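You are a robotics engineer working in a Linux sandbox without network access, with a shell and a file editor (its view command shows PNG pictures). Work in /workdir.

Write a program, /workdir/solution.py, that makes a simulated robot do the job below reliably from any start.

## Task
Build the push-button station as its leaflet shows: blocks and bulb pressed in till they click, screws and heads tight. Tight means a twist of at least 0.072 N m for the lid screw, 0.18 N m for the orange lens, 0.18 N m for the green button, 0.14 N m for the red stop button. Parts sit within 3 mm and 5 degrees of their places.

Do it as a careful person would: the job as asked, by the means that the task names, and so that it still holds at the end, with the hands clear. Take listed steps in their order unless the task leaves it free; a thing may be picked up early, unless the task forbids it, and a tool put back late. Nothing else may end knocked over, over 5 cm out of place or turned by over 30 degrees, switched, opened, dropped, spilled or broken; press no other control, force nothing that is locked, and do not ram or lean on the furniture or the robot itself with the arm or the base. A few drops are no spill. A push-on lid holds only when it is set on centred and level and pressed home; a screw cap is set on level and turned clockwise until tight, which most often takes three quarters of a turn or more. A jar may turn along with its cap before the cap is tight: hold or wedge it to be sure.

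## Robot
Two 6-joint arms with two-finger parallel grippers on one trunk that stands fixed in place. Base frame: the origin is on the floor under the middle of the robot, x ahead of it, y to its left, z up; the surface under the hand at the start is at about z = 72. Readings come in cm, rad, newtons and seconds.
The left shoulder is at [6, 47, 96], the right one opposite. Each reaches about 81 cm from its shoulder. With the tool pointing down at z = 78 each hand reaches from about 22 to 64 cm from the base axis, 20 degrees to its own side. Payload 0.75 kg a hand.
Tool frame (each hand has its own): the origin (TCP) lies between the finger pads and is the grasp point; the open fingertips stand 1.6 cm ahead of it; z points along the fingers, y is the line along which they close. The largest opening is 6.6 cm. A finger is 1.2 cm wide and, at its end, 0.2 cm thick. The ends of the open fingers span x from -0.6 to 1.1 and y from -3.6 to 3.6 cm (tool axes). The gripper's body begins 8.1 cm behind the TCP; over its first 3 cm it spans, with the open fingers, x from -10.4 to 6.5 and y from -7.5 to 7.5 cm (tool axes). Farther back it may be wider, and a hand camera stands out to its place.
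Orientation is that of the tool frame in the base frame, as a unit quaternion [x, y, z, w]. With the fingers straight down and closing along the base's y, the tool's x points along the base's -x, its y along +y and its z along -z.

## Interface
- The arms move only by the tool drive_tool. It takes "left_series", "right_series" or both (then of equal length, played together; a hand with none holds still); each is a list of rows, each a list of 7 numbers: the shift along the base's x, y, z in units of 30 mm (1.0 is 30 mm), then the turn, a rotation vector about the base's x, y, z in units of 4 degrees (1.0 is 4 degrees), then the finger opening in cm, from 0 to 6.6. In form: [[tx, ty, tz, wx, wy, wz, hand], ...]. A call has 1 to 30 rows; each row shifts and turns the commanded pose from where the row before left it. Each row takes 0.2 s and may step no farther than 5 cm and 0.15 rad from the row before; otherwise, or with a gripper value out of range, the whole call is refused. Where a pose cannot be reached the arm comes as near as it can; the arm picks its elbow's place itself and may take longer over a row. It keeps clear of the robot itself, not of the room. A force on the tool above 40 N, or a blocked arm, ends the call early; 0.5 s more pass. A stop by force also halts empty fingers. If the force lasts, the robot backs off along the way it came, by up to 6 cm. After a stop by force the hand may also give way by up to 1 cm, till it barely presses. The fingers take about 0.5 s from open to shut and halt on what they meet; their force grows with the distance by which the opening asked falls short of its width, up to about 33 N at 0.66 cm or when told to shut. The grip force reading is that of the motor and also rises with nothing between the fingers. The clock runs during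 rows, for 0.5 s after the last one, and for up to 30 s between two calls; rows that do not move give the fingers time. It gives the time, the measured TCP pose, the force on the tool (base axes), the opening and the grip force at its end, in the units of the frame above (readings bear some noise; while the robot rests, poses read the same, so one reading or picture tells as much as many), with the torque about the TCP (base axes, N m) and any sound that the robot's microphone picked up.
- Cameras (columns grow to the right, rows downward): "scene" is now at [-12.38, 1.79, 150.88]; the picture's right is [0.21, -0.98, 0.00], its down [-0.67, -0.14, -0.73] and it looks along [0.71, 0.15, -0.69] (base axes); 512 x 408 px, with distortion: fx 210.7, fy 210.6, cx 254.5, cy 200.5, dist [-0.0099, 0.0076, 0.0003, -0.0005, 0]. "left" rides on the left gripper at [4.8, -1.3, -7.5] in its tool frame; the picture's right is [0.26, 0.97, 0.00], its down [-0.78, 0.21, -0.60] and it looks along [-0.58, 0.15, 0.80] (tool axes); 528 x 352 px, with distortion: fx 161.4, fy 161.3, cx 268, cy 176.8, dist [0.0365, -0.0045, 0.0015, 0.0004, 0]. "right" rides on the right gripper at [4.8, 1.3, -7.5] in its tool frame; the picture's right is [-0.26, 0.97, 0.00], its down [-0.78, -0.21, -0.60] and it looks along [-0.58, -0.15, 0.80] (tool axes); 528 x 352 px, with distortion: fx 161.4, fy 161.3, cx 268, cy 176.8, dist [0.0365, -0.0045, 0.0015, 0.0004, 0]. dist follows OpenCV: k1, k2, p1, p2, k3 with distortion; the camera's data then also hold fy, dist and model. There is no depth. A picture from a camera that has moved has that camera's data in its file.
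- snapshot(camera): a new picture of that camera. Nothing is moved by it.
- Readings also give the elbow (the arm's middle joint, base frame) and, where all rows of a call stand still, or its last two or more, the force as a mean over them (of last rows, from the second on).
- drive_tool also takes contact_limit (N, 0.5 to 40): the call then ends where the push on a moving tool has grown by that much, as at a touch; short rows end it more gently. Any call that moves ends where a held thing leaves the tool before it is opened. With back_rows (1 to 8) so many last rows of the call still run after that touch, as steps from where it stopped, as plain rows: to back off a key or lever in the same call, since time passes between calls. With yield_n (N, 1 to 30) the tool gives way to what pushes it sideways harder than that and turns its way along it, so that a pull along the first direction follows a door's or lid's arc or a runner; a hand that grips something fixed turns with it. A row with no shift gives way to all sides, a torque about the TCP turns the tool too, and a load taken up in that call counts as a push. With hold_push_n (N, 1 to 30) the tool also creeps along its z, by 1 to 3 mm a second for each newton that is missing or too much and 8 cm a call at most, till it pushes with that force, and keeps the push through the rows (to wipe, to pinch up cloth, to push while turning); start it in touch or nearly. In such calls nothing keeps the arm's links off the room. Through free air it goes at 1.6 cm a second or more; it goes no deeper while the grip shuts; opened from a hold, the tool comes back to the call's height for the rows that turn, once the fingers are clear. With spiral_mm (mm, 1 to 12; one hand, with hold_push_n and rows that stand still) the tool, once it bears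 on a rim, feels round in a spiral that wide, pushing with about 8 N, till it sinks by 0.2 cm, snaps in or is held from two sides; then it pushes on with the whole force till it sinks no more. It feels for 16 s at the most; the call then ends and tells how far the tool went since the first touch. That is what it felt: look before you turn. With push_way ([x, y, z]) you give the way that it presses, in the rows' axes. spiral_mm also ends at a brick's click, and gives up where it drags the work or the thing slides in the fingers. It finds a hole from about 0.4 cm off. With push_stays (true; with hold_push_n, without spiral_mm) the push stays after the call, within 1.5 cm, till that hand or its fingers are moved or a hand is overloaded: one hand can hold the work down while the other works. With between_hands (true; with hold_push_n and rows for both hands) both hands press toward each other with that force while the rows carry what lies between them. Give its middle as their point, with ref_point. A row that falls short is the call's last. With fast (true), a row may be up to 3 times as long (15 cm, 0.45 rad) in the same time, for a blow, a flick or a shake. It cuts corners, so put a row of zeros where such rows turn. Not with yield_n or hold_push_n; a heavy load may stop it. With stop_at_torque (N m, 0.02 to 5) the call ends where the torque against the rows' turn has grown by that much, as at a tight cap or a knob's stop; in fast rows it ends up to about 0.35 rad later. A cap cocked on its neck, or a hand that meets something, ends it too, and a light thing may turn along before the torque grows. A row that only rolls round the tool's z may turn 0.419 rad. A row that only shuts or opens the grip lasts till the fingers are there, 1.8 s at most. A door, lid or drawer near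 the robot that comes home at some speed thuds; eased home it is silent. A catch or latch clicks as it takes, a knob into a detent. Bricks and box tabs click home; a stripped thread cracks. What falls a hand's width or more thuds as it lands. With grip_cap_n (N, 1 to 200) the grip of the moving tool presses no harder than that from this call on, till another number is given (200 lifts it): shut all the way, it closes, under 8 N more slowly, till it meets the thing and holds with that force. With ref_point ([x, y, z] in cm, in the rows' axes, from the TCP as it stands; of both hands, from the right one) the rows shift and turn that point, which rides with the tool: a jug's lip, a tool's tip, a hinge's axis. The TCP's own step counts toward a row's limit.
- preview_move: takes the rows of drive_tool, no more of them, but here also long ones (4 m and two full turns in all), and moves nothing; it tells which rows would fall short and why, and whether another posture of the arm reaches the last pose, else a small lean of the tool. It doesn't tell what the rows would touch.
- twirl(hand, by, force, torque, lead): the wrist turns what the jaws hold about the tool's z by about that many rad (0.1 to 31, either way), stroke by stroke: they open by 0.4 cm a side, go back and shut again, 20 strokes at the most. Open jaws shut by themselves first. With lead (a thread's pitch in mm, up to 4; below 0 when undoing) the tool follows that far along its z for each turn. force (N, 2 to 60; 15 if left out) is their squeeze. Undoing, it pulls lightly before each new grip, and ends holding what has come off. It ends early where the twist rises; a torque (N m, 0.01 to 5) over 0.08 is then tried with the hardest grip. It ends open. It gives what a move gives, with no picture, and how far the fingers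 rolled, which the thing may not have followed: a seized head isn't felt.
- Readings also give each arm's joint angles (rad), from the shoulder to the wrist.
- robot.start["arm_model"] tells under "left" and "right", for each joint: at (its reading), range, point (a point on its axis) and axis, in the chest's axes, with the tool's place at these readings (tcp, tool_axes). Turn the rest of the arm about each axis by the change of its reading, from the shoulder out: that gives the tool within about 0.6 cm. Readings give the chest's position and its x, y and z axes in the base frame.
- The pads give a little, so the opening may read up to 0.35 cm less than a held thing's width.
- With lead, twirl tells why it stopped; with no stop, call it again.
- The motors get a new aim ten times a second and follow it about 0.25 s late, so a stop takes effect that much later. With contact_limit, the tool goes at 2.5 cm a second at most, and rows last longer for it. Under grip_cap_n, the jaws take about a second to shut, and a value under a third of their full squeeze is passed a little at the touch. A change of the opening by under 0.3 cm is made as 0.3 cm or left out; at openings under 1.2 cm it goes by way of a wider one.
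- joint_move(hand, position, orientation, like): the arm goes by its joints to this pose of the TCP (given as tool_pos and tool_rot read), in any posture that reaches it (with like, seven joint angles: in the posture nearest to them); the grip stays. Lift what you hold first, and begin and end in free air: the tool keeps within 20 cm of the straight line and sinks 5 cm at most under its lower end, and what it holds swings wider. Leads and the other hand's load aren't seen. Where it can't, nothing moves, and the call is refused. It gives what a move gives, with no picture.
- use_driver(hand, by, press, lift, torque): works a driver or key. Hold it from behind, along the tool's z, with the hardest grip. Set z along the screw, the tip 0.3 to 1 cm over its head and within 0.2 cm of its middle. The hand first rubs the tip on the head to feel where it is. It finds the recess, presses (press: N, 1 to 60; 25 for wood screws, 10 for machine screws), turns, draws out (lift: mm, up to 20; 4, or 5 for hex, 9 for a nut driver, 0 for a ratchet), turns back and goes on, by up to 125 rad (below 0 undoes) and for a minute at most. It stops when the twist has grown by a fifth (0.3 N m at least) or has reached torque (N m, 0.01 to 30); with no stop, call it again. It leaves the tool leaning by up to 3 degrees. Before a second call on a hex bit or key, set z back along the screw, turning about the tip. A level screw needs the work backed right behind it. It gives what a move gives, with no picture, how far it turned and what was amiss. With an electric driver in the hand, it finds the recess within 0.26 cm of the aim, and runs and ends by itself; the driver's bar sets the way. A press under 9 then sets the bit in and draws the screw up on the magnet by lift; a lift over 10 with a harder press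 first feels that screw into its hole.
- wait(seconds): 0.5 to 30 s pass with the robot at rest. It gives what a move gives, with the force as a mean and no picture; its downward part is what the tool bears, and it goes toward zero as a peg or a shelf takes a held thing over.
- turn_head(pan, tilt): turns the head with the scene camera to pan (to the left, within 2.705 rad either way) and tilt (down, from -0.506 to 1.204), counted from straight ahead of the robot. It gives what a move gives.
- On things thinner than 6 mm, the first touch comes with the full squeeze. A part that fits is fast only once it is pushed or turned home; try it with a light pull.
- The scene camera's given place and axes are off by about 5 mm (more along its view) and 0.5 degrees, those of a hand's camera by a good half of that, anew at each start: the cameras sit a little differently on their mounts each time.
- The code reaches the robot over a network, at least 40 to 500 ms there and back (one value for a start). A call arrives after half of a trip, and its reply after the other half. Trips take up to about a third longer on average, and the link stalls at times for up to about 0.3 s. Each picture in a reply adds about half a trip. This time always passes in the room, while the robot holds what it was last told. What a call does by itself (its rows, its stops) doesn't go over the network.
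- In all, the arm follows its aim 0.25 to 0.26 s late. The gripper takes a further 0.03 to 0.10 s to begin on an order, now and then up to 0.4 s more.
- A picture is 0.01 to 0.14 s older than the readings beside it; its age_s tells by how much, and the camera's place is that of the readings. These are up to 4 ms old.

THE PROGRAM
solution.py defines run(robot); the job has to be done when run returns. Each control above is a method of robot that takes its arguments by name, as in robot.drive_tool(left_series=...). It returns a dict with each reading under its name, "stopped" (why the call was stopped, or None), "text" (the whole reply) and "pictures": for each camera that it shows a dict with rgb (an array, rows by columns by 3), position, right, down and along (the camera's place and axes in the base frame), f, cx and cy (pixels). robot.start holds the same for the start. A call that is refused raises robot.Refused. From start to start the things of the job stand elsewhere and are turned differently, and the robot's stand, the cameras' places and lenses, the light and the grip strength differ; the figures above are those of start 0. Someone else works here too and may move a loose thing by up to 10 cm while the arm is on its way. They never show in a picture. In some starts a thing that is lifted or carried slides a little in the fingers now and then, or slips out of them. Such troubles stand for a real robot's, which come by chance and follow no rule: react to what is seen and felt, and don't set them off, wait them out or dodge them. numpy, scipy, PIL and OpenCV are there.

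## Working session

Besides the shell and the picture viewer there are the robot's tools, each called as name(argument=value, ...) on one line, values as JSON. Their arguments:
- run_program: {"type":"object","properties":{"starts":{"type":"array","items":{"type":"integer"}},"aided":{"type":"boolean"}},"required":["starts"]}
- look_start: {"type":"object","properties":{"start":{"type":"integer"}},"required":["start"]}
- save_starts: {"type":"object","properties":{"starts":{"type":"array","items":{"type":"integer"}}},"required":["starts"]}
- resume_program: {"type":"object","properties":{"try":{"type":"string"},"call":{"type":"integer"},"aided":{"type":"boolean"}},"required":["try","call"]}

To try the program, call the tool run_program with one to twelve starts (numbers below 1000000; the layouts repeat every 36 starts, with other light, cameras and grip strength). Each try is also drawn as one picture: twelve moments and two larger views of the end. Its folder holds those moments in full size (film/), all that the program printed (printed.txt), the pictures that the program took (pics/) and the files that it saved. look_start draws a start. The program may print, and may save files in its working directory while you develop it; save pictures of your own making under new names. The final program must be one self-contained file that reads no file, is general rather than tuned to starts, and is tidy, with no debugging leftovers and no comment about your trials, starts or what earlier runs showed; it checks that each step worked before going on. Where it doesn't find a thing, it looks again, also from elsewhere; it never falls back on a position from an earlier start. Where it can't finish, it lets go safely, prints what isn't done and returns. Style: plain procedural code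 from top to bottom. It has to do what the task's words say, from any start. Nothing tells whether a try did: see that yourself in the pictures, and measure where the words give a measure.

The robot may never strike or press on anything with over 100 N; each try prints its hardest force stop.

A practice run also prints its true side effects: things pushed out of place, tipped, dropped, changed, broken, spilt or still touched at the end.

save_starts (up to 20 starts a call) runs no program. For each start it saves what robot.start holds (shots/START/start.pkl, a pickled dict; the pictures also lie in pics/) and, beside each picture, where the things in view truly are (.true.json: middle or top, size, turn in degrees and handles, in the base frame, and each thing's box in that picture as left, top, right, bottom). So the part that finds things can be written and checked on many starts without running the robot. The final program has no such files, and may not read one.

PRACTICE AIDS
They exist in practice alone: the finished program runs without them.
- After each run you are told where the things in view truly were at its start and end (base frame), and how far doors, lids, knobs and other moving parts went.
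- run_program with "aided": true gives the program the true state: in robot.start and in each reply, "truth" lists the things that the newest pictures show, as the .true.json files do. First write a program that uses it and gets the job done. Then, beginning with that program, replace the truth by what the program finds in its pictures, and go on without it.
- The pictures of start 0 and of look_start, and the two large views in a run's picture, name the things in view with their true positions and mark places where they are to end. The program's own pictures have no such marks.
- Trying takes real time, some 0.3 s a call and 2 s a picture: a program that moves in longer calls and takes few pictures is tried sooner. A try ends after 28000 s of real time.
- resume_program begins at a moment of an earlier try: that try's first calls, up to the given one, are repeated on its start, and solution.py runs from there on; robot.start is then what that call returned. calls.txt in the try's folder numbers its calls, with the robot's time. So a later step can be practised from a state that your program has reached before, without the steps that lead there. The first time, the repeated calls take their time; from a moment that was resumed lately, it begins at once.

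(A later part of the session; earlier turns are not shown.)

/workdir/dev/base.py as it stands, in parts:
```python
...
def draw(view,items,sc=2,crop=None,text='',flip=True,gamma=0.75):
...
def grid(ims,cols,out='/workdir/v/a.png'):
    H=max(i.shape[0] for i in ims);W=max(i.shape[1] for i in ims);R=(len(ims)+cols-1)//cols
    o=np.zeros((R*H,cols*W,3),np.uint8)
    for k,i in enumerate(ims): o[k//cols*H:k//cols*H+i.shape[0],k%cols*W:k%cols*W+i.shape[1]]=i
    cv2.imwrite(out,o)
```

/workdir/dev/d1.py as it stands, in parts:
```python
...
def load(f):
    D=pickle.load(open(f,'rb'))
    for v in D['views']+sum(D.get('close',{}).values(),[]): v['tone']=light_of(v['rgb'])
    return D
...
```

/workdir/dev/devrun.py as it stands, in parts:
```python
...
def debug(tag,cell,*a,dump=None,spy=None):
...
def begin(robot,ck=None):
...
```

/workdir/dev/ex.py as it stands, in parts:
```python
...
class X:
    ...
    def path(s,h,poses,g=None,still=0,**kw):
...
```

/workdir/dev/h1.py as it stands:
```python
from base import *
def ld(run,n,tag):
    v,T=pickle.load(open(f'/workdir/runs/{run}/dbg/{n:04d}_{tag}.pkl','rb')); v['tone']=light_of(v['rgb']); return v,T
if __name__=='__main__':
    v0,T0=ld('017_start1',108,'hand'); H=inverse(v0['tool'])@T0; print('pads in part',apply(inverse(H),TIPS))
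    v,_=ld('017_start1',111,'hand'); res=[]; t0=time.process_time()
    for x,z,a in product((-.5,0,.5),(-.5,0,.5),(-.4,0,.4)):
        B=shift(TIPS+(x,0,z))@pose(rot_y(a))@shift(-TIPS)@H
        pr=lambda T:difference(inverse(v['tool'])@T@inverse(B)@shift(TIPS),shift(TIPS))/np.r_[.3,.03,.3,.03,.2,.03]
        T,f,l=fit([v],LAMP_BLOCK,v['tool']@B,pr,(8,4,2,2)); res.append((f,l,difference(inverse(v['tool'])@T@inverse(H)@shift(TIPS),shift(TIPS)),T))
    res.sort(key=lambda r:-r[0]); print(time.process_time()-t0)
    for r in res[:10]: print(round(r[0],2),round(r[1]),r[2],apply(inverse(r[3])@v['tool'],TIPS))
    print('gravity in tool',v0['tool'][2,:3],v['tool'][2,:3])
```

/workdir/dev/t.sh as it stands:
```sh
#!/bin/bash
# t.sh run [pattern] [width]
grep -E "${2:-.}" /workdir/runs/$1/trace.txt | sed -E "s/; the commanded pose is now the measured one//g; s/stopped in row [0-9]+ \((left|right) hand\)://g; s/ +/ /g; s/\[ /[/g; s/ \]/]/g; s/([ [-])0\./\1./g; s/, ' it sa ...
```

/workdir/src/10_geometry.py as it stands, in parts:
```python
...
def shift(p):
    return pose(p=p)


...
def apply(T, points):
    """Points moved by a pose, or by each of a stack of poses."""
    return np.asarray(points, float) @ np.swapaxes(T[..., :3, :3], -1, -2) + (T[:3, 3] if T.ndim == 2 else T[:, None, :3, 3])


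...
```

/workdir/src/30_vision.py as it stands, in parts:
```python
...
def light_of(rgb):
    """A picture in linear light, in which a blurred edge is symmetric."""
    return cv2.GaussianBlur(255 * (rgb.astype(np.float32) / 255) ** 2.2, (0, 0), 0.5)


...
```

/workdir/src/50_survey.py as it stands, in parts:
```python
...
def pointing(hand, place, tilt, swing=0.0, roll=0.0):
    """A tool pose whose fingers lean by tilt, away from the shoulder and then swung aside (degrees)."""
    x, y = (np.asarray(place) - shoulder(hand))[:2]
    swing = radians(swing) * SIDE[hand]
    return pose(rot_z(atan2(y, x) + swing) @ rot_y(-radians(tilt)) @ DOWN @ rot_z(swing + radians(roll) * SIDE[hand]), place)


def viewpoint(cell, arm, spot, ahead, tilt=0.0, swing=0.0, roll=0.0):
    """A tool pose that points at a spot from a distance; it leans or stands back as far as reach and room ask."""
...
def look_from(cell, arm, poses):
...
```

resume_program(try="026_start0", call=439, aided=true)

```text
start 0: the program ran to its end; ended at 1015 s after 172 calls; force stops 0; side effects: none; picture: runs/029_start0/film.png
truly, at the start (base frame, cm): station lid middle [38.8, 0.0, 74.8], turned -90.0 degrees; white legend plate middle [56.5, 42.4, 72.4], turned -24.0 degrees; black legend plate middle [36.6, 15.8, 73.3], turned 177.0 degrees; red legend plate middle [47.6, 30.5, 73.3], turned -90.0 degrees; white lamp block middle [35.3, 26.2, 73.8], turned 158.0 degrees; green switch block middle [61.7, 2.7, 73.8], turned -10.0 degrees; red switch block middle [65.0, 23.9, 72.9], turned 177.0 degrees; pilot bulb middle [39.7, 10.9, 73.5], turned -71.0 degrees; lid screw middle [47.3, -16.8, 74.9], turned -90.0 degrees; lid screw middle [47.3, -21.2, 74.9], turned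 -90.0 degrees; orange lens middle [32.5, -30.6, 74.2], turned 160.0 degrees; green button middle [30.2, -12.9, 73.8], turned -150.0 degrees; red stop button middle [32.1, -21.5, 74.3], turned -164.0 degrees; button kit board middle [46.3, 0.0, 73.6], turned -90.0 degrees; station case middle [50.3, 0.0, 74.8], turned -90.0 degrees
truly, at the end (base frame, cm): station lid middle [38.2, -2.7, 78.3], turned -92.0 degrees; white legend plate middle [56.5, 42.4, 72.4], turned -24.0 degrees; black legend plate middle [36.6, 15.8, 73.3], turned 177.0 degrees; red legend plate middle [47.6, 30.5, 73.3], turned -90.0 degrees; white lamp block middle [35.2, 26.2, 73.8], turned 163.0 degrees; green switch block middle [61.7, 2.7, 73.8], turned -14.0 degrees; red switch block middle [65.0, 23.9, 72.9], turned 177.0 degrees; pilot bulb middle [32.2, 9.0, 73.5], turned 0.0 degrees; lid screw middle [37.9, -10.5, 77.7], turned -80.0 degrees; orange lens middle [32.5, -30.6, 74.2], turned 159.0 degrees; green button middle [30.2, -12.9, 73.8], turned -150.0 degrees; red stop button middle [32.1, -21.5, 74.3], turned -164.0 degrees; station case middle [38.3, -2.7, 74.8], turned -92.0 degrees; button kit board middle [46.3, 0.0, 73.6], turned -90.0 degrees; red screwdriver middle [55.3, -24.5, 74.4], turned 90.0 degrees; button station leaflet middle [81.0, 2.1, 85.3], turned -85.0 degrees
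1 0.25 0.1 h 0.01 0.03:0.02*(m-0.07 f1 g0.76) 0.05:0.03*(m-0.08 f0 g0.76) 0.06:0.30(m0.09 f-1 g0.78) [(77.7, 13.0)]
1 0.25 0 h 0.02 0.05:0.04*(m-0.08 f-0 g0.76) 0.06:0.04*(m-0.07 f-0 g0.76) 0.07:0.29(m0.07 f-0 g0.79) [(77.7, 11.0)]
1 0 0.05 h 0.09 0.05:0.16*(m-0.05 f0 g0.78) 0.06:0.04*(m-0.04 f1 g0.78) 0.07:0.30(m0.03 f0 g0.73) [(77.7, 10.0)]
1 0.55 0.05 h 0.16 0.03:0.02*(m-0.05 f3 g0.73) 0.05:0.03*(m-0.08 f1 g0.73) 0.06:0.29(m0.11 f1 g0.78) [(77.7, 9.0)]
1 0.25 -0.1 h 0.01 0.03:0.03*(m-0.13 f2 g0.76) 0.05:0.05*(m-0.12 f0 g0.76) 0.06:0.30(m0.09 f3 g0.79) [(77.7, 8.0)]
-1 0.25 0.05 h 0.14 0.03:-0.30(m-0.05 f1 g0.75) [(77.7, 9.0)]
-1 0.25 0.05 h 0.09 0.03:-0.01*(m0.09 f4 g0.73) 0.05:-0.03*(m0.04 f0 g0.73) 0.06:-0.30(m-0.07 f0 g0.78) [(77.7, 12.0)]
```

```bash
cd /workdir && f(){ echo "== $1"; dev/t.sh 026_start$1 "PLAN|grip |hand|aligned|lower|settled|SETBACK|NOTE" 140 | awk -F'[][ ]' -v a=$2 -v b=$3 '$2>=a && $2<=b' | sed -E 's/ [0-9]+s\]/]/'; }; f 4 358 406; f 6 358 420; f 12 232 268; f 34 188 234; cd dev; python - <<'E'
import glob,cv2
from base import grid
fs=[]
for s,a,b in ((4,358,406),(6,358,420),(12,232,268),(34,188,234)):
    l=[f for f in sorted(glob.glob(f'/workdir/runs/026_start{s}/dbg/*hand.png')) if a<=int(f.split('/')[-1][:4])<=b][:7]
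    fs+=l+[None]*(7-len(l))
import numpy as np
grid([cv2.resize(cv2.imread(f),(210,210),interpolation=cv2.INTER_AREA) if f else np.zeros((210,210,3),np.uint8) for f in fs],7)
E
```

```text
== 4
[362] grip .77 .86 [-.023 -.032 -.045 -.003 -.008 .008]
[364] hand .653 .653 [-.025 -.022 -.027 .031 -.054 -.018] .77
[366] hand .523 .523 [-.006 -.003 -.014 -.016 -.001 .01] .77
[373] hand .543 .543 [.011 .008 -.027 -.021 .071 .012] .77
[375] aligned 0 [.023 .015 3.938 -.004 -.003 .002]
[376] lower .149 [.06 .092 3.871 .001 -.006 .003] [1. 1.8 .3]
[379] hand .642 .642 [.006 .016 -.137 -.006 -.115 .003] .77
[384] hand .469 .469 [.067 .007 -.026 -.021 .112 .012] .77
[388] aligned 1 [.007 -.065 3.734 -.003 -.004 .001]
[389] lower .253 [.037 .089 3.767 .003 -.008 .003] [1.3 .3 1.6]
[392] hand .658 .658 [-.103 -.007 -.02 .024 -.141 -.014] .77
[394] hand .531 .531 [.047 .007 -.012 -.013 .076 .007] .77
[397] hand .539 .539 [.055 .006 -.01 -.009 .094 .005] .77
[399] aligned 2 [-.042 .07 3.721 -. -.004 .004]
[400] lower .299 [.001 .139 3.721 .003 -.007 .005] [. .1 1.8]
[403] hand .546 .546 [-.13 -.014 .015 -.004 -.185 .002] .77
[405] hand .384 .527 [-.116 -.027 -.071 .072 -.29 -.017] .77
[405] SETBACK the left screw has slid in the fingers
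== 6
[364] PLAN left screw right True 1.228 .86 [.431 -.251 -.867] [.186 .464 -.866]
[372] grip .79 .86 [.092 .082 -.005 . -.003 .005]
[374] hand .631 .631 [-.025 -.025 -.084 .017 -.043 -.012] .79
[376] hand .539 .539 [-.026 .015 .063 .007 -.009 .002] .79
[381] hand .483 .595 [-.377 -.101 .574 .001 -.017 .012] .79
[383] aligned 0 [-.051 .013 3.967 -. -.003 .]
[385] lower .272 [-.041 .081 3.748 .005 -.005 .001] [.4 -.3 .1]
[388] hand .563 .563 [.047 .001 -.026 -.002 -.009 .001] .79
[392] hand .6 .6 [-.007 .011 -.002 .006 .004 -.005] .79
[396] aligned 1 [-.013 -.004 3.735 .001 -.006 .001]
[399] lower .691 [.024 .155 3.329 .009 -.009 .006] [-.9 -.4 2.4]
[401] hand .564 .564 [.023 .008 .009 .005 -.033 -.005] .79
[401] settled 2.937 [.16 .388 3.352 .049 -.034 .009] [.5 -.9 4.2]
[404] hand .589 .589 [-.105 -.065 .057 -.026 -.087 .021] .79
[406] hand .486 .486 [-.019 .017 -.161 -.035 .235 .016] .79
[408] hand .467 .467 [-.005 .003 .075 .017 -.083 -.01] .79
[410] hand .486 .486 [-.014 -.021 .063 .01 -.085 -.003] .79
[414] aligned 2 [-.008 -.014 3.927 -. -.003 .001]
[415] lower .094 [.099 .164 3.926 .006 -.008 .002] [.6 .3 1.9]
[418] hand .549 .549 [.029 -.012 -.005 -. -.069 .003] .79
[420] hand .551 .551 [.009 -.006 -.018 -.004 -. .002] .79
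== 12
[238] PLAN right screw right True .33 .86 [-.001 -.001 -1.] [. . -1.]
[246] grip .78 .86 [-.215 -.019 -.06 .002 -.006 .008]
[248] hand .488 .488 [-.008 -.016 -.014 .008 -.049 .001] .78
[250] hand .441 .441 [.051 -.026 .014 -.001 -.007 .002] .78
[252] hand .483 .483 [-.019 .025 -.032 .005 .002 -.001] .78
[255] aligned 0 [-.02 -.046 3.796 -.001 -.002 .002]
[265] lower 3.636 [.065 .027 .384 .004 -.006 .003] [-.1 .9 1.]
[266] hand .249 .363 [-.381 -.074 .212 -.002 -.485 .005] .78
[266] settled -.016 [1.54 1.254 .693 .329 -.381 -.005] [-.1 .9 1.]
[267] SETBACK the right screw has slid in the fingers
== 34
[195] PLAN right screw right True .634 .86 [.341 .002 -.94] [.158 .304 -.94]
[203] grip .79 .86 [-.033 -.056 -.051 .008 -.007 .003]
[205] hand .542 .542 [-.02 -.013 -.049 -.003 -.082 .] .79
[207] hand .656 .656 [-.016 -.002 .005 .004 .003 -.001] .79
[213] hand .618 .618 [-.006 -.016 .005 -.001 .013 .001] .79
[216] aligned 0 [-.037 -.034 4.037 .002 .002 .003]
[217] lower .052 [.04 .041 3.968 .005 -.001 .003] [. .9 -.6]
[220] hand .629 .629 [.032 .015 -.076 .008 .029 -.004] .79
[226] hand .591 .591 [-.004 -.003 .014 -. .014 .002] .79
[228] aligned 1 [.027 .003 3.858 -.003 -.001 -.003]
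[230] lower .284 [.146 .211 3.736 .007 -.009 -.004] [1.7 .2 5.5]
[233] hand .59 .59 [-.07 -.023 -.001 .015 -.198 -.005] .79
[233] SETBACK the right screw has slid in the fingers
```

View /workdir/v/a.png

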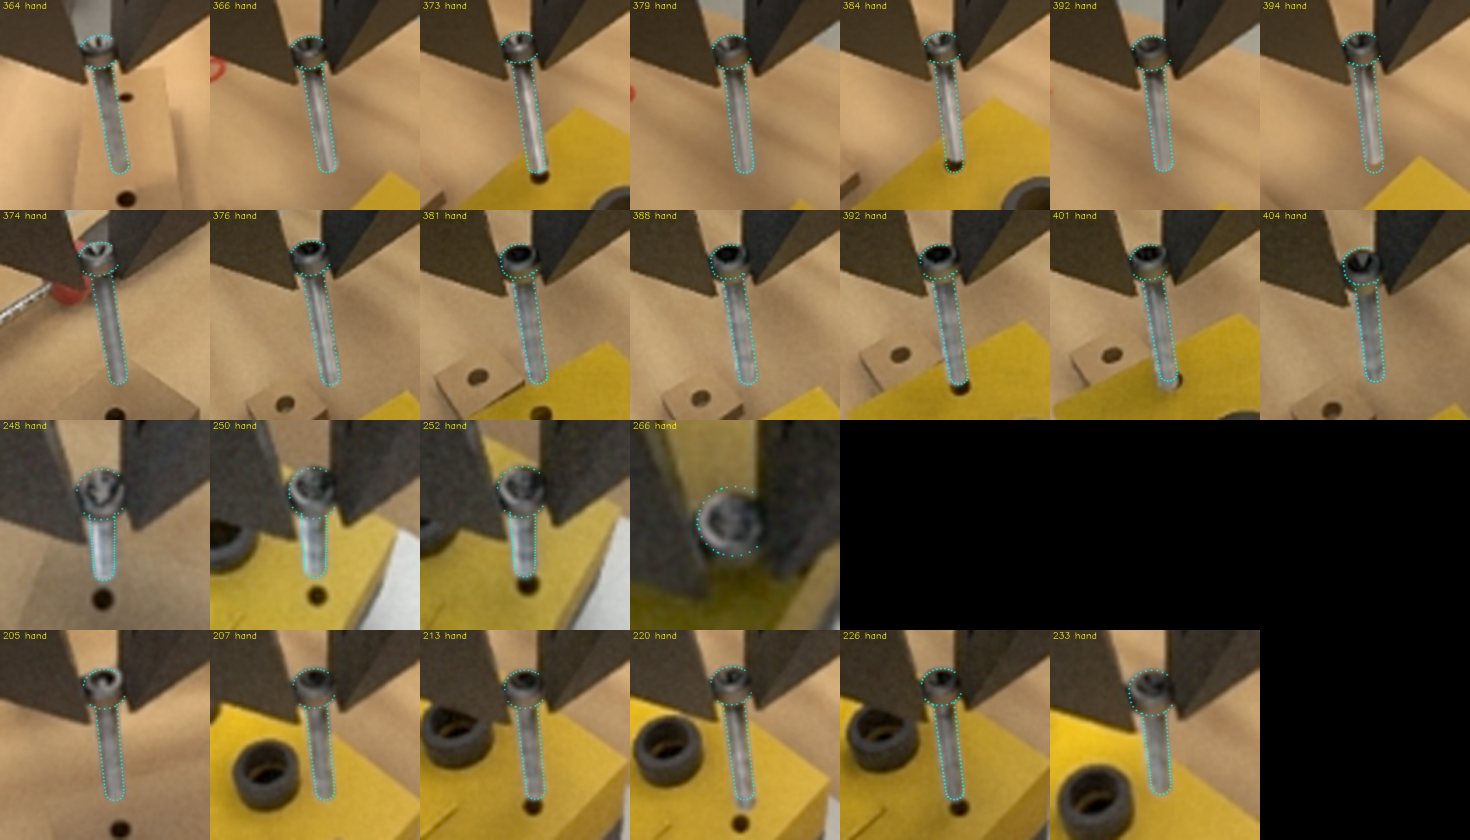

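```bash
cd /workdir && cat src/50_survey.py src/60_finding.py; cat dev/base.py
```

```text
# ---------------------------------------------------------------- survey and calibration

def pointing(hand, place, tilt, swing=0.0, roll=0.0):
    """A tool pose whose fingers lean by tilt, away from the shoulder and then swung aside (degrees)."""
    x, y = (np.asarray(place) - shoulder(hand))[:2]
    swing = radians(swing) * SIDE[hand]
    return pose(rot_z(atan2(y, x) + swing) @ rot_y(-radians(tilt)) @ DOWN @ rot_z(swing + radians(roll) * SIDE[hand]), place)


def viewpoint(cell, arm, spot, ahead, tilt=0.0, swing=0.0, roll=0.0):
    """A tool pose that points at a spot from a distance; it leans or stands back as far as reach and room ask."""
    room, cloud = relief(cell)["wide"], np.vstack([finger_points(6.6), BODY_POINTS])
    for _ in range(60):
        T = pointing(arm["hand"], spot, tilt, swing, roll) @ shift(-ahead * Z)
        q = readings_for(arm, T)
        if q[2] < 0.6 or q[1] > 1.15:
            tilt, swing, ahead = min(tilt + 3, 50), 0.9 * swing, ahead + (tilt == 50)
        elif clearance(room, T, cloud) < 1.5:
            ahead += 1
        else:
            break
    return T


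def park(cell, arm):
    T = pointing(arm["hand"], (38, 46 * SIDE[arm["hand"]], 100), 10)
    if np.linalg.norm(difference(T, tool_pose(arm))[:3]) > 6:
        travel(cell, arm, T)


def make_way(cell, arm):
    """Parks the other arm."""
    park(cell, next(other for other in cell["arms"].values() if other is not arm))


def find_case(view):
    """Roughly where a view from the head shows the case's grey base amid the board's wood."""
    xs, ys = np.meshgrid(np.arange(15, 85, 0.5), np.arange(-45, 45, 0.5), indexing="ij")
    ground = sample(view["rgb"].astype(np.float32), project(view, np.stack([xs, ys, 0 * xs + 74.5], -1))[0]) + 8
    warmth = np.log(ground[..., 0] / ground[..., 2])
    wood = np.where(warmth > np.median(warmth[warmth > 0.3]) + 0.35, 0.25, warmth.clip(0.15, 0.5))
    guesses = []
    for yaw in np.radians(np.arange(-30, 31, 10)):
        grid = np.abs(np.stack(np.meshgrid(*[np.arange(-16, 16.1, 0.5)] * 2, indexing="ij"), -1) @ rot_z(yaw)[:2, :2])
        inside, around = (grid < (5.5, 11.5)).all(-1), (grid < (8, 14.5)).all(-1)
        around &= ~inside
        score = cv2.filter2D(wood, -1, (around / around.sum() - inside / inside.sum()).astype(np.float32))
        guesses.append((score.max(), standing(xs.flat[score.argmax()], ys.flat[score.argmax()], BOARD_TOP, yaw)))
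    return max(guesses, key=lambda guess: guess[0])[1]


def find_leaflet(view, board):
    """Roughly where a view from the head shows the bright leaflet behind the board."""
    edges = LEAFLET["edges"][::2]
    inward = unit(np.cross(edges[:, 6:9], edges[:, 3:6]))
    poses = np.array([board @ standing(x, y, TABLE - BOARD_TOP, radians(yaw))
                      for x, y, yaw in product(range(18, 38), range(-26, 27), range(-24, 25, 4))])
    brightness = view["rgb"].min(2).astype(np.float32)
    inside, outside = (sample(brightness, project(view, apply(poses, edges[:, :3] + k * inward))[0]) for k in (0.8, -0.8))
    return poses[(inside - outside).clip(-30, 60).mean(1).argmax()]


def find_station(cell):
    """Rough places of the case, the board and the leaflet, from the head's camera."""
    poses = cell["poses"]
    for tilt in (0.9, 1.05, 0.75):
        take_readings(cell, cell["robot"].turn_head(pan=0.0, tilt=tilt))
        view = view_of(cell["robot"].snapshot(camera="scene")["pictures"]["scene"])
        guesses = [find_case(view)] + [poses[name] for name in poses if name == "case"]
        case, case_found, _ = best_fit([fit([view], station_shape(cell), T, lying_near(T, 1, 5), (4, 3, 2)) for T in guesses])
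        guesses = [case @ shift(-4 * X)] + [poses[name] for name in poses if name == "board"]
        board, board_found, _ = best_fit([fit([view], BOARD, T, lying_near(T, 2, 5), (8, 4, 2)) for T in guesses])
        if case_found > 0.3 and board_found > 0.3:
            poses.update(board=board, leaflet=find_leaflet(view, board))
            move_station(cell, case)
            return
    raise Setback("the case was not found")


def lying_near(T, shift_sd, turn_sd):
    return near_pose(T, (shift_sd, shift_sd, 0.01), (0.05, 0.05, turn_sd))


def survey_poses(cell, arm):
    """Poses from which a hand sees its side of the bench."""
    side, board = SIDE[arm["hand"]], cell["poses"]["board"]
    stops = [(-12, 38, 20, 0, 0, 0), (2, 40, 20, 0, 0, 60), (15, 35, 20, 10, 0, -20), (15, 20, 19, 10, 0, -30),
             (13, 4, 19, 20, 0, -40), (0, 20, 19, 0, 0, 40), (-13, 20, 19, 0, 0, -30), (-13, 2, 19, 0, 0, -50)]
    return [viewpoint(cell, arm, apply(board, (x, y * side, 0)), *rest) for x, y, *rest in stops]


def calibration_poses(cell, arm):
    """Poses from which a hand sees the case, with its wrist bent and rolled in many ways."""
    side, case = SIDE[arm["hand"]], cell["poses"]["case"]
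    stops = [(-7, -4, 11, 35, -60, -60), (-7, 8, 9, 0, 0, -150), (3, 7, 10, 35, 70, -70), (5, -4, 10, 40, 0, 0),
             (-1, 1, 10, 20, 0, 80), (-12, 14, 10, -20, 0, 150)]
    return [viewpoint(cell, arm, apply(case, (x, y * side, 4)), *rest) for x, y, *rest in stops]


def close_poses(cell, arm, spot, without=()):
    """Poses from which a hand sees a spot from near by and from three sides, as free from other things as can be."""
    others, choices = solids_about(cell, without), []
    for turn in (0, 45, -45, 90, -90):
        poses = [viewpoint(cell, arm, spot, 6, tilt, swing - turn, turn - swing) for tilt, swing in ((15, 70), (0, 0), (15, -70))]
        eyes = [(T @ MOUNT[arm["hand"]])[:3, 3] for T in poses]
        choices.append((sum(hidden(eye, spot + np.array([X, -X, Y, -Y]) + 0.6 * Z, others).sum() for eye in eyes), poses))
        if not choices[-1][0]:
            break
    return min(choices, key=lambda choice: choice[0])[1]


def look_from(cell, arm, poses):
    make_way(cell, arm)
    views = []
    for T in poses:
        travel(cell, arm, T, 6.6)
        views.append(photograph(cell, arm))
    return views


def camera_offset(hand, views):
    """How the camera sits on its mount, from the outline of the open fingers in the mean of several pictures."""
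    view = {**views[0], "tone": np.mean([v["tone"] for v in views], axis=0), "camera": MOUNT[hand], "solids": []}
    outline = moved({**fingers(view["gap"]), "solids": []}, inverse(MOUNT[hand]))
    starts = [shift((x, y, z)) @ MOUNT[hand] for x in (-0.3, 0.3) for y in (-0.3, 0.3) for z in (-0.7, 0, 0.7)]
    fits = [fit([view], outline, T, near_pose(MOUNT[hand], 0.5, 0.2), (24, 12, 5, 2)) for T in starts]
    T = best_fit(fits)[0]
    return difference(MOUNT[hand] @ inverse(T) @ MOUNT[hand], MOUNT[hand])


def locate_camera(view, scene):
    """The pose of a camera that may be some degrees off, from the edges of the scene; and the share found."""
    camera = view["camera"]
    seen = moved(scene, inverse(camera))
    turns = [(0, 0, 0), (1, 1, 1), (1, -1, -1), (-1, 1, -1), (-1, -1, 1)]
    fits = [fit([view], seen, camera @ pose(rot(0.04 * np.array(turn))), near_pose(camera, 1, 5), (14, 8, 4, 2))
            for turn in turns]
    T, found, _ = best_fit(fits)
    return camera @ inverse(T) @ camera, found


def camera_slopes(view, errors):
    """How the camera of a view is nudged by each of its arm's errors."""
    here = camera_at(view["hand"], errors, view["q"])
    return np.stack([difference(camera_at(view["hand"], errors + 1e-5 * axis, view["q"]), here) / 1e-5
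                     for axis in np.eye(17)], axis=1)


def calibrate(cell, arm, views):
    """Finds an arm's errors from its pictures of the board and the case."""
    hand, poses = arm["hand"], cell["poses"]
    expected, spread = np.r_[np.zeros(11), camera_offset(hand, views)], np.r_[ERROR_SPREAD[:11], [1e-4] * 6]
    scene = join(moved(BOARD, poses["board"]), moved(station_shape(cell), poses["case"]))
    located = [(view, *locate_camera(place_view(view, expected), scene)) for view in views]
    trust = 1 / np.r_[[0.15] * 3, [0.006] * 3]
    slopes = np.array([camera_slopes(view, expected) * trust[:, None] for view in views])
    misses = np.array([difference(camera, view["camera"]) * trust for view, camera, _ in located])
    weights = quality = np.array([found ** 4 for _, _, found in located]) / 0.6 ** 4
    for _ in range(8):
        normal = np.einsum("n,nij,nik->jk", weights, slopes, slopes) + np.diag(spread ** -2.0)
        change = np.linalg.solve(normal, np.einsum("n,nij,ni->j", weights, slopes, misses))
        weights = quality / (1 + ((misses - slopes @ change) ** 2).mean(1))
    arm["errors"] = expected + change


def adjust_together(cell, views):
    """Refines both arms' errors and the places of board and case on all edges. Returns the lesser share found."""
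    spread = np.r_[ERROR_SPREAD[:11], ERROR_SPREAD[:11], [0.7, 0.7, 0.03] * 2]
    columns = {"left": slice(0, 11), "right": slice(11, 22), "board": slice(22, 25), "case": slice(25, 28)}
    arms, poses, shapes = cell["arms"], cell["poses"], {"board": BOARD, "case": station_shape(cell)}
    for reach in (5, 3, 2, 2):
        evidence = []
        for view in views:
            errors = arms[view["hand"]]["errors"]
            by_errors = camera_slopes(place_view(view, errors), errors)[:, :11]
            for name, shape in shapes.items():
                slopes, *rest = edge_evidence(view, shape, poses[name], reach)
                lever = np.cross(poses[name][:3, 3] - view["camera"][:3, 3], slopes[:, :3])
                wide = np.zeros((len(slopes), len(spread)))
                wide[:, columns[view["hand"]]] = -np.c_[slopes[:, :3], slopes[:, 3:] + lever] @ by_errors
                wide[:, columns[name]] = slopes[:, [0, 1, 5]]
                evidence.append((wide, *rest))
        known = np.r_[arms["left"]["errors"][:11], arms["right"]["errors"][:11], np.zeros(6)] / spread
        step = best_step(evidence, 3 * known, np.diag(3 / spread), reach)[0]
        for hand, arm in arms.items():
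            arm["errors"][:11] += step[columns[hand]]
        for name in shapes:
            poses[name] = nudge(poses[name], np.insert(step[columns[name]], 2, [0, 0, 0]))
    move_station(cell, poses["case"])
    for view in views:
        place_view(view, arms[view["hand"]]["errors"])
    return min(edges_found(views, shape, poses[name]) for name, shape in shapes.items())


def survey(cell):
    """Looks over the whole bench with both hands, to calibrate them and to place the station. Returns the pictures."""
    arms, poses = cell["arms"].values(), cell["poses"]
    for arm in arms:
        park(cell, arm)
    for afresh in ("case" not in poses, True, True):
        if afresh:
            find_station(cell)
        views = []
        for arm in arms:
            own = look_from(cell, arm, survey_poses(cell, arm) + calibration_poses(cell, arm))
            if afresh:
                calibrate(cell, arm, own)
            park(cell, arm)
            views += own
        found = adjust_together(cell, views)
        debug("survey", cell, found, dump=views)
        if found > 0.4:
            poses["leaflet"] = fit(views, LEAFLET, poses["leaflet"], lying_near(poses["leaflet"], 1, 3), (12, 6, 3))[0]
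            return views
    raise Setback("the arms could not be calibrated")
# ---------------------------------------------------------------- finding loose parts
# A colour is log(red / green), log(blue / green) and log(brightness), each taken against the board's wood
# in the same light; then the spread of these three.

COLOURS = {"wood": (0, 0, -0.05, 0.04, 0.06, 0.35), "mat": (-0.24, 0.3, -0.06, 0.05, 0.06, 0.13),
           "white": (-0.2, 0.31, 0.35, 0.05, 0.06, 0.2), "black": (-0.19, 0.3, -0.95, 0.07, 0.09, 0.3),
           "red": (0.85, 0.22, -0.8, 0.22, 0.1, 0.5), "green": (-0.9, -0.18, 0.1, 0.2, 0.15, 0.5),
           "orange": (0.36, -0.5, -0.2, 0.08, 0.3, 0.5), "yellow": (0, -0.85, 0.1, 0.05, 0.3, 0.5),
           "cream": (-0.13, -0.05, 0.15, 0.035, 0.06, 0.3)}
CONFUSED = [{"steel", "white"}, {"steel", "black"}, {"cream", "white"}, {"cream", "yellow"}, {"orange", "red"}]
PATCH, OUTLINE = 72, 44
POSSIBLE, LIKELY, SURE = 0.18, 0.28, 0.42


def on_bench(cell, points):
    local = apply(inverse(cell["poses"]["board"]), points)
    return (local[..., 0] > -19) & (local[..., 0] < 30) & (np.abs(local[..., 1] - 2) < 53)


def tints(cell, view):
    """For each colour, how likely each pixel of a view is to show it (0 to 255)."""
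    if "tints" in view:
        return view["tints"]
    red, green, blue = np.log(cv2.GaussianBlur(view["rgb"].astype(np.float32), (0, 0), 0.6) + 10).transpose(2, 0, 1)
    features = np.array([red - green, blue - green, green])
    coarse = features[:, 2::4, 2::4].copy()
    ground = on_level(view, np.indices(coarse.shape[1:]).reshape(2, -1).T[:, ::-1] * 4 + 2, BOARD_TOP)
    local = np.abs(apply(inverse(cell["poses"]["board"]), ground)).reshape(*coarse.shape[1:], 3)
    on_board = (local < (16.2, 36.7, 1)).all(-1)
    covered, on_case = (hidden(view["camera"][:3, 3], ground, solids, 0).reshape(on_board.shape)
                        for solids in (view["solids"] + solids_about(cell, [*PARTS, "case"]), solids_of(cell, "case")))
    bare = on_bench(cell, ground).reshape(on_board.shape) & ~covered & ~on_case
    coarse[:2, ~on_board] -= np.float32(COLOURS["mat"][:2])[:, None]
    cast = np.median(coarse[:2, bare | (bare.sum() < 100)], axis=1)[:, None, None]
    weight = np.float32(bare & (np.abs(coarse[:2] - cast).sum(0) < 0.15)) + 1e-4
    for _ in range(2):
        shade = cv2.GaussianBlur(coarse[2] * weight, (0, 0), 4) / cv2.GaussianBlur(weight, (0, 0), 4)
        weight /= 1 + ((coarse[2] - shade) / 0.12) ** 2
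    features[:2] -= cast
    features[2] -= cv2.resize(shade, green.shape[::-1])
    odds = {}
    for colour, numbers in COLOURS.items():
        mean, spread = np.float32(numbers).reshape(2, 3, 1, 1)
        odds[colour] = (1 + (((features - mean) / spread) ** 2).sum(0) / 6) ** -5 / np.sqrt(spread.prod())
    odds["mat"] *= cv2.resize(np.float32(1.01 - on_board), green.shape[::-1])
    total = sum(odds.values())
    odds["steel"] = odds["white"] + odds["black"]
    view["tints"] = {colour: np.uint8(255 * (1.5 * part / total - 0.3).clip(0, 1)) for colour, part in odds.items()}
    view["tints"]["open"] = cv2.resize(cv2.erode(np.uint8(255 * ~covered), None), green.shape[::-1])
    return view["tints"]


def clear_views(views, spot, others, count):
    """The nearest views that have a free sight of a spot."""
    probes = spot + 1.2 * np.array([X, -X, Y, -Y, 0.5 * Z])
    rated = []
    for view in views:
        eye = view["camera"][:3, 3]
        seen = (in_picture(view, *project(view, probes)) & ~hidden(eye, probes, view["solids"] + others)).mean()
        if seen > 0.5:
            rated.append((np.linalg.norm(eye - spot) / seen ** 2, view))
    return [view for _, view in sorted(rated, key=lambda entry: entry[0])[:count]]


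def backdrop(cell, name):
    """The known solids in two lists: those that could be taken for a part by their colour, and the others."""
    own, alike, unlike = PARTS[name]["colour"], list(DECK["solids"]), []
    for other in cell["poses"].keys() - {name}:
        for k, solid in enumerate(solids_of(cell, other)):
            colour = own
            if other in PARTS:
                colour = PARTS[other]["colour"] if PARTS[other]["paint"][k][1] else "steel"
            elif other == "case":
                colour = "black" if k else "white"
            (alike if colour == own or {colour, own} in CONFUSED else unlike).append(solid)
    return alike, unlike


def telling(cell, view, part, points, solids, margin):
    """At which points a part would stand out in a view against its backdrop, and at which against the bare bench."""
    eye = view["camera"][:3, 3]
    ground = eye + (points - eye) * ((BOARD_TOP + 0.02 + margin - eye[2]) / np.minimum(points[:, 2:] - eye[2], -0.1))
    alike, unlike = first_hit(eye, ground, view["solids"] + solids[0], -margin), first_hit(eye, ground, solids[1], -margin)
    gap = np.linalg.norm(points - eye, axis=1) - unlike * np.linalg.norm(ground - eye, axis=1)
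    clear = on_bench(cell, ground) & (alike >= unlike) & ((unlike == 1) | (gap < 0.7 * part["radius"]))
    return clear, clear & (unlike == 1)


def patch_of(cell, view, part, spot, solids):
    """The part's colours in a view, on a square that faces the camera around a spot."""
    eye = view["camera"][:3, 3]
    along = unit(spot - eye)
    right = unit(np.cross(view["camera"][:3, 1], along))
    axes, step = np.array([right, np.cross(along, right), along]), part["radius"] / 17
    points = spot + (np.indices((PATCH, PATCH)).reshape(2, -1).T[:, ::-1] - PATCH / 2) * step @ axes[:2]
    pixels, depth = project(view, points.reshape(PATCH, PATCH, 3))
    known, bare = (mask.reshape(PATCH, PATCH) & in_picture(view, pixels, depth, 1)
                   for mask in telling(cell, view, part, points, solids, 0))
    own, grey = (sample(tints(cell, view)[colour], pixels) * mask / np.float32(255)
                 for colour, mask in ((part["colour"], known), ("steel", bare)))
    layers = np.dstack([np.maximum(own, 0.35 * grey), np.maximum(grey, 0.35 * own), known - own])
    return {"eye": eye, "axes": axes, "spot": spot, "scale": np.linalg.norm(spot - eye) / step, "layers": layers,
            "coloured": own.sum()}


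def in_patch(patch, points):
    local = (points - patch["eye"]) @ patch["axes"].T
    return local[..., :2] / local[..., 2:] * patch["scale"]


def silhouettes(patch, part, poses):
    """For each pose, where a patch would show the part's colour, and where its other materials."""
    drawn = np.zeros((len(poses), OUTLINE, OUTLINE, 2), np.float32)
    placed = [apply(poses, corners) for corners, _ in part["paint"]]
    polygons = [np.int32((0.97 * in_patch(patch, corners) + OUTLINE / 2) * 16) for corners in placed]
    for k, order in enumerate(np.argsort([-corners.mean(1) @ patch["axes"][2] for corners in placed], axis=0).T):
        for j in order:
            cv2.fillConvexPoly(drawn[k], cv2.convexHull(polygons[j][k]), (1, 0) if part["paint"][j][1] else (0, 1), shift=4)
    return drawn


def overlap(patches, part, poses, shifts):
    """How well the part's outline covers its colours (0 to 1), at each pose moved by each shift."""
    common, either = 0, 30
    for patch in patches:
        corners = np.rint(in_patch(patch, patch["spot"] + shifts) + (PATCH - OUTLINE) / 2).clip(0, PATCH - OUTLINE)
        windows = np.array([patch["layers"][y:y + OUTLINE, x:x + OUTLINE] for x, y in corners.astype(int)])
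        drawn = silhouettes(patch, part, poses)
        common += np.tensordot(drawn, windows[..., :2], ((1, 2, 3),) * 2)
        either += np.tensordot(drawn[..., 0] + drawn[..., 1], windows[..., 2], ((1, 2),) * 2) + patch["coloured"]
    return common / either


def upright(up):
    """The least rotation that turns a direction upward."""
    return rot(unit(np.cross(up, Z) + 1e-9 * Y) * acos(np.clip(up[2], -1, 1)))


def resting(part, R, spot, level):
    """The pose of a part that is turned by R, with its middle over a spot and its lowest point at a level."""
    x, y = spot[:2] - (R @ part["middle"])[:2]
    return pose(R, (x, y, level - (part["corners"] @ R[2]).min()))


def turned_up(part, ups):
    """Rotations that bring each of a part's directions upward, in all the turns in which it looks different."""
    return [rot_z(2 * pi * k / 24) @ upright(up) for up in ups for k in range(24 // part["turns"] if abs(up[2]) > 0.999 else 24)]


def ways_to_lie(cell, part, spot):
    """Poses in which a part may lie near a spot: on the board, on the mat or across the step between them."""
    board = cell["poses"]["board"]
    local = apply(inverse(board), spot)[:2]
    beyond = np.abs(local) - (16.5, 37)
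    edge = np.cross(Z, board[:3, beyond.argmax()]) * np.sign(local[beyond.argmax()])
    grounds = [(0, BOARD_TOP)] * int(beyond.max() < 1.5) + [(0, TABLE)] * int(beyond.max() > 0)
    grounds += [(radians(14), TABLE), (radians(28), TABLE)] * int(-1 < beyond.max() < 3)
    return [resting(part, rot(tilt * edge) @ R, spot, level) for tilt, level in grounds for R in turned_up(part, part["rests"])]


def ways_to_lodge(cell, name, spot):
    """Poses in which a part may have lodged on what stands at a spot, if anything does."""
    part, heights = PARTS[name], relief(cell, [name])["fine"]
    if height_at(heights, spot + 0.5 * np.array([X, -X, Y, -Y])).max() < BOARD_TOP + 0.3:
        return []
    ups = unit([up for up in product((-1, 0, 1), repeat=3) if any(up) and (part["turns"] < ROUND or up[0] >= 0 == up[1])])
    poses = np.array([resting(part, R, spot, BOARD_TOP) for R in turned_up(part, ups)])
    poses[:, 2, 3] -= clearance(heights, poses, part["shape"]["edges"][::3, :3])
    return list(poses)


def screw_hole(cell, name, spot):
    """The hole of the screws' holder that lies at a spot, if the part is a screw."""
    holes = apply(cell["poses"]["board"], SCREW_HOLES)
    return next((hole for hole in holes if name.endswith("screw") and np.linalg.norm((hole - spot)[:2]) < 1), None)


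def in_sight(views, part, T, others):
    """1 if most of a part at T would be seen in one of the views, less if it would be hidden or inside other things."""
    points = apply(T, part["shape"]["edges"][::5, :3])
    return min(1.3 * max(1 - hidden(view["camera"][:3, 3], points, others, 0.2).mean() for view in views), 1)


def recognise(cell, views, name, spot):
    """The pose near a spot that best fits a part, and its score (0 to 1)."""
    part, others, hole = PARTS[name], solids_about(cell, [name]), screw_hole(cell, name, spot)
    views = clear_views(views, spot if hole is None else hole, others, 3)
    if not views:
        return None, 0
    if hole is not None:
        T = standing(*hole[:2], BOARD_TOP)
        return fit(views, SCREW, T, near_pose(T, (0.2, 0.2, 0.05), 0.5), (5, 3, 2), others)[:2]
    solids, lodged = backdrop(cell, name), ways_to_lodge(cell, name, spot)
    patches = [patch_of(cell, view, part, spot, solids) for view in views]
    poses = ways_to_lie(cell, part, spot) + lodged + [T for other, T in cell["poses"].items() if other == name and lodged]
    shifts = np.array(list(product(range(-7, 8), range(-7, 8), (-4, 0) if lodged else [0]))) * part["radius"] / 10
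    scores = overlap(patches, part, np.array(poses), shifts)
    results, tried = [(None, 0)], []
    for k in np.argsort(-scores.max(1))[:60]:
        T = shift(shifts[scores[k].argmax()]) @ poses[k]
        fresh = all(np.linalg.norm(difference(T, other)[3:]) > 0.4 for other in tried)
        if len(tried) < (10 if lodged else 4) and scores[k].max() > max(0.25, scores.max() - 0.1) and fresh:
            tried.append(T)
            level = (part["rests"] @ T[2, :3]).max() > 0.999
            for height_sd, tilt_sd, belief in [(0.04, 0.3, 1)] * int(level) + [(0.3, 8, 0.88 if level else 0.95)]:
                prior = near_pose(T, (*[0.2 + part["radius"] / 20] * 2, height_sd), (tilt_sd, tilt_sd, 8))
                T, found, _ = fit(views, part["shape"], T, prior, (int(3 + part["radius"]), 4, 2, 2), others)
                covered = overlap(patches, part, T[None], np.zeros((1, 3)))[0, 0]
                belief *= in_sight(views, part, T, others) * (0.85 if name.endswith("plate") and T[2, 2] < 0 else 1)
                results.append((T, belief * covered ** 0.6 * found))
    return best_fit(results)


def likely_spots(cell, views, name, count):
    """The spots of the bench at which the views agree most on a part's colour."""
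    part, solids = PARTS[name], backdrop(cell, name)
    plan = np.stack(np.meshgrid(np.arange(-18.5, 29, 0.5), np.arange(-50, 55, 0.5), [0], indexing="ij"), -1)[:, :, 0]
    points = apply(cell["poses"]["board"], plan)
    heights = relief(cell, ["leaflet", *(PARTS.keys() - cell["fitted"].keys())])["fine"]
    points[..., 2] = cv2.blur(height_at(heights, points), (3, 3)) + part["lying height"]
    votes, weights = 0, 0.3
    for view in views:
        pixels, depth = project(view, points)
        weight = (25 / np.linalg.norm(points - view["camera"][:3, 3], axis=-1).clip(22)) ** 3
        weight *= in_picture(view, pixels, depth) * sample(tints(cell, view)["open"], pixels) / 255
        vote = weight * sample(tints(cell, view)[part["colour"]], pixels) / 255
        vote[vote > 0.01] *= telling(cell, view, part, points[vote > 0.01], solids, 0.25)[0]
        votes, weights = votes + vote, weights + weight
    size = 0.6 * np.ptp(part["corners"][:, :2], axis=0).mean()
    agreement = cv2.GaussianBlur(votes / weights, (0, 0), size) - 1.5 * cv2.GaussianBlur(votes / weights, (0, 0), 2.5 * size)
    spots = []
    for _ in range(count):
        spots.append(points.reshape(-1, 3)[agreement.argmax()])
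        agreement[np.linalg.norm((points - spots[-1])[..., :2], axis=-1) < max(3, size)] = -1
    return spots


def note_part(cell, views, name, T):
    """Keeps the pose of a part. The lid's ends are alike but for its ribs."""
    if name == "lid":
        T = max((T, T @ pose(rot_z(pi))), key=lambda turned: edges_found(views, join(RIBS, {**LID, "edges": LID["edges"][:0]}), turned))
    cell["poses"][name] = T


def search(cell, views):
    """Looks all over the views for the parts that are still loose. Keeps, as leads, other spots where each might be."""
    loose = [name for name in PARTS if name not in cell["fitted"] and name not in cell["done"]]
    for name in loose:
        cell["poses"].pop(name, None)
    for name in sorted(loose, key=lambda name: (name.endswith("plate"), -PARTS[name]["radius"])):
        taken = [middle_of(cell, other) for other in loose if other in cell["poses"]]
        holes = list(apply(cell["poses"]["board"], SCREW_HOLES)) if name.endswith("screw") else []
        finds = []
        for spot in holes + likely_spots(cell, views, name, 7):
            if all(np.linalg.norm((spot - other)[:2]) > 1.8 for other in taken) and all(find[1] < SURE for find in finds):
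                finds.append((*recognise(cell, views, name, spot), spot))
        finds.sort(key=lambda find: -find[1])
        if finds and finds[0][1] > POSSIBLE:
            note_part(cell, views, name, finds[0][0])
            finds = [find for find in finds[1:] if find[1] > POSSIBLE]
        cell["leads"][name] = [spot for _, _, spot in finds[:3]]


def middle_of(cell, name):
    return apply(cell["poses"][name], PARTS[name]["middle"])


def nearest_arm(cell, spot):
    return cell["arms"]["left" if spot[1] > 0 else "right"]


def inspect(cell, name, spot):
    """Takes a close look for a part at a spot. Returns its pose, the score and the pictures."""
    arm = nearest_arm(cell, spot)
    views = look_from(cell, arm, close_poses(cell, arm, spot, [name]))
    T, score = recognise(cell, views, name, spot)
    debug("inspect", cell, views[1], PARTS[name]["shape"], shift(spot) if T is None else T, name, score, spot, dump=views)
    return T, score, views


def locate(cell, name):
    """Measures where a loose part lies. If it is not where it was, the whole bench is searched anew."""
    for enough in (LIKELY, POSSIBLE):
        if enough == POSSIBLE:
            search(cell, survey(cell))
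        best = (None, 0, [])
        for spot in ([middle_of(cell, name)] if name in cell["poses"] else []) + cell["leads"].pop(name, []):
            if best[1] < SURE:
                best = best_fit([best, inspect(cell, name, spot)])
        if best[1] > enough:
            return note_part(cell, best[2], name, best[0])
    raise Setback(f"the {name} was not found")
import glob,os,sys,pickle,time,json
os.environ.setdefault('OPENBLAS_NUM_THREADS','1')
for _f in sorted(glob.glob(os.environ.get('SRC','/workdir/src')+'/*.py')): exec(compile(open(_f).read(),_f,'exec'))
np.set_printoptions(precision=3,suppress=True,linewidth=200)
def rawview(pic):
    rgb=pic['rgb'].astype(np.float32)
    return dict(rgb=rgb,tone=cv2.GaussianBlur(255*(rgb/255)**2.2,(0,0),0.5),lens=np.array([[pic['f'],0,pic['cx']],[0,pic['fy'],pic['cy']],[0,0,1.]]),dist=np.array(pic['dist'],float),
        camera=pose(Rotation.from_matrix(np.c_[pic['right'],pic['down'],pic['along']]).as_matrix(),pic['position']),solids=[])
def draw(view,items,sc=2,crop=None,text='',flip=True,gamma=0.75):
    "items: (shape,T[,colour[,others]]); crop: (point3d, half)"
    im=(255*(np.clip(view['rgb'][...,::-1],0,255)/255.)**gamma).astype(np.uint8)
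    o=np.zeros(2)
    if crop is not None:
        c=project(view,crop[0])[0] if len(crop[0])==3 else np.array(crop[0]); hw=np.ones(2,int)*crop[1]
        o=np.round(c-hw); im=cv2.warpAffine(im,np.float32([[1,0,-o[0]],[0,1,-o[1]]]),tuple(int(k) for k in 2*hw))
    im=cv2.resize(im,None,fx=sc,fy=sc,interpolation=cv2.INTER_CUBIC)
    for it in items:
        sh,T=it[:2]; col=it[2] if len(it)>2 else (255,255,0)
        e=sh['edges'][visible_edges(view,sh,T,it[3] if len(it)>3 else ())]
        if not len(e): continue
        for u in project(view,apply(T,e[:,:3]))[0]:
            u=((u-o)+0.5)*sc-0.5
            cv2.circle(im,(int(round(u[0]*8)),int(round(u[1]*8))),5 if sc<3 else 8,col,-1,cv2.LINE_AA,3)
    if flip and view['rgb'].shape[0]==352: im=im[::-1,::-1].copy()
    for k,t in enumerate(text.split('\n')): cv2.putText(im,t,(4,14+14*k),0,0.45,(0,255,255),1)
    return im
def grid(ims,cols,out='/workdir/v/a.png'):
    H=max(i.shape[0] for i in ims);W=max(i.shape[1] for i in ims);R=(len(ims)+cols-1)//cols
    o=np.zeros((R*H,cols*W,3),np.uint8)
    for k,i in enumerate(ims): o[k//cols*H:k//cols*H+i.shape[0],k%cols*W:k%cols*W+i.shape[1]]=i
    cv2.imwrite(out,o)
```

View /workdir/start0/pics/000_scene.png

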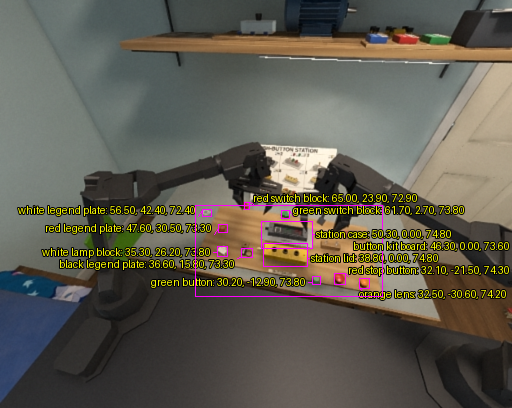

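```bash
cd /workdir && cat > solution.py <<'E'
import sys; sys.path.insert(0,'/workdir/dev')
from devrun import *
def run(robot):
    cell=begin(robot); arm=cell['arms']['right']; B=cell['poses']['board']
    P=[]
    for y,ahead,tilt,swing,roll in ((-30,4,0,0,0),(-30,4,0,0,90),(-30,4,0,0,-90),(-30,3,30,0,0),(-30,3,-25,0,0),(-30,3,0,0,170),(-15,4,0,0,0),(-15,4,30,0,0),(-15,4,0,0,90),(-24,8,30,0,0)):
        P.append(viewpoint(cell,arm,apply(B,(9,y,1.5)),ahead,tilt,swing,roll))
    s=apply(cell['poses']['right screw'],(0,0,4))
    for tilt in (0,30): P.append(pointing('right',s,tilt)@shift(-3*Z))
    views=look_from(cell,arm,P)
    debug('driver',cell,dump=views)
E
```

```text
(no output)
```

resume_program(try="026_start0", call=439, aided=true)

```text
start 0: the program ran to its end; ended at 828 s after 24 calls; force stops 0; side effects: none; picture: runs/030_start0/film.png
truly, at the start (base frame, cm): station lid middle [38.8, 0.0, 74.8], turned -90.0 degrees; white legend plate middle [56.5, 42.4, 72.4], turned -24.0 degrees; black legend plate middle [36.6, 15.8, 73.3], turned 177.0 degrees; red legend plate middle [47.6, 30.5, 73.3], turned -90.0 degrees; white lamp block middle [35.3, 26.2, 73.8], turned 158.0 degrees; green switch block middle [61.7, 2.7, 73.8], turned -10.0 degrees; red switch block middle [65.0, 23.9, 72.9], turned 177.0 degrees; pilot bulb middle [39.7, 10.9, 73.5], turned -71.0 degrees; lid screw middle [47.3, -16.8, 74.9], turned -90.0 degrees; lid screw middle [47.3, -21.2, 74.9], turned -90.0 degrees; orange lens middle [32.5, -30.6, 74.2], turned 160.0 degrees; green button middle [30.2, -12.9, 73.8], turned -150.0 degrees; red stop button middle [32.1, -21.5, 74.3], turned -164.0 degrees; button kit board middle [46.3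, 0.0, 73.6], turned -90.0 degrees; station case middle [50.3, 0.0, 74.8], turned -90.0 degrees
truly, at the end (base frame, cm): station lid middle [38.2, -2.5, 78.3], turned -92.0 degrees; white legend plate middle [56.5, 42.4, 72.4], turned -24.0 degrees; black legend plate middle [36.6, 15.8, 73.3], turned 177.0 degrees; red legend plate middle [47.6, 30.5, 73.3], turned -90.0 degrees; white lamp block middle [35.2, 26.2, 73.8], turned 163.0 degrees; green switch block middle [61.7, 2.7, 73.8], turned -13.0 degrees; red switch block middle [65.0, 23.9, 72.9], turned 177.0 degrees; pilot bulb middle [32.2, 9.0, 73.5], turned 0.0 degrees; lid screw middle [38.0, -10.2, 77.7], turned -79.0 degrees; lid screw middle [47.3, -21.2, 74.9], turned -90.0 degrees; orange lens middle [32.5, -30.6, 74.2], turned 159.0 degrees; green button middle [30.2, -12.9, 73.8], turned -150.0 degrees; red stop button middle [32.1, -21.5, 74.3], turned -164.0 degrees; station case middle [38.3, -2.4, 74.8], turned -92.0 degrees; button kit board middle [46.3, 0.0, 73.6], turned -90.0 degrees; red screwdriver middle [55.3, -24.5, 74.4], turned 90.0 degrees
```

```bash
cd /workdir/dev && cat p1.py | head -20; cat > s1.py <<'E'
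from base import *
f=glob.glob('/workdir/runs/030_start0/dbg/*driver_all.pkl')[0]
views,cell,a,truth=pickle.load(open(f,'rb'))
for v in views: v['tone']=light_of(v['rgb'])
B=cell['poses']['board']
if __name__=='__main__':
    ims=[]
    for k,v in enumerate(views):
        p=apply(B,(9,-30,1.5)) if k<6 else apply(B,(9,-16,1.5)) if k<9 else apply(B,(9,-24,1.5)) if k==9 else apply(cell['poses']['right screw'],(0,0,4))
        h=90 if k<6 or k==9 else 45 if k<9 else 15
        ims.append(draw(v,[],sc=180//h,crop=(p,h),text=str(k)))
    grid(ims,4)
E
python s1.py
```

```text
from h1 import *
def lda(run,n,tag):
    vs,cell,a,truth=pickle.load(open(f'/workdir/runs/{run}/dbg/{n:04d}_{tag}_all.pkl','rb'))
    for v in vs: v['tone']=light_of(v['rgb'])
    return vs,cell,a,truth
if __name__=='__main__':
    run,n=sys.argv[1],int(sys.argv[2]); vs,cell,a,truth=lda(run,n,'inspect'); name,spot=a[0],a[2]
    T,sc=recognise(cell,vs,name,spot); print(name,sc,T); cell['poses'][name]=T; p=PARTS[name]
    room=relief(cell,[name]); g=grips_of(p)
    for arm in cell['arms'].values():
        c=holding_costs(arm,room,np.array(alike(p,T)),g); print(arm['hand'],len(g[0]),np.isfinite(c).sum(),c.min())
    im=np.uint8(((room['fine']-72)*60).clip(0,255)); c=((spot[:2]-MAP_CORNER)/MAP_STEP).astype(int)
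    im=cv2.resize(im[max(c[0]-50,0):c[0]+50,c[1]-50:c[1]+50][::-1,::-1],(360,360),interpolation=0)
    grid([draw(v,[(p['shape'],T)],sc=3,crop=(spot,60)) for v in vs]+[np.dstack([im]*3)],4)
```

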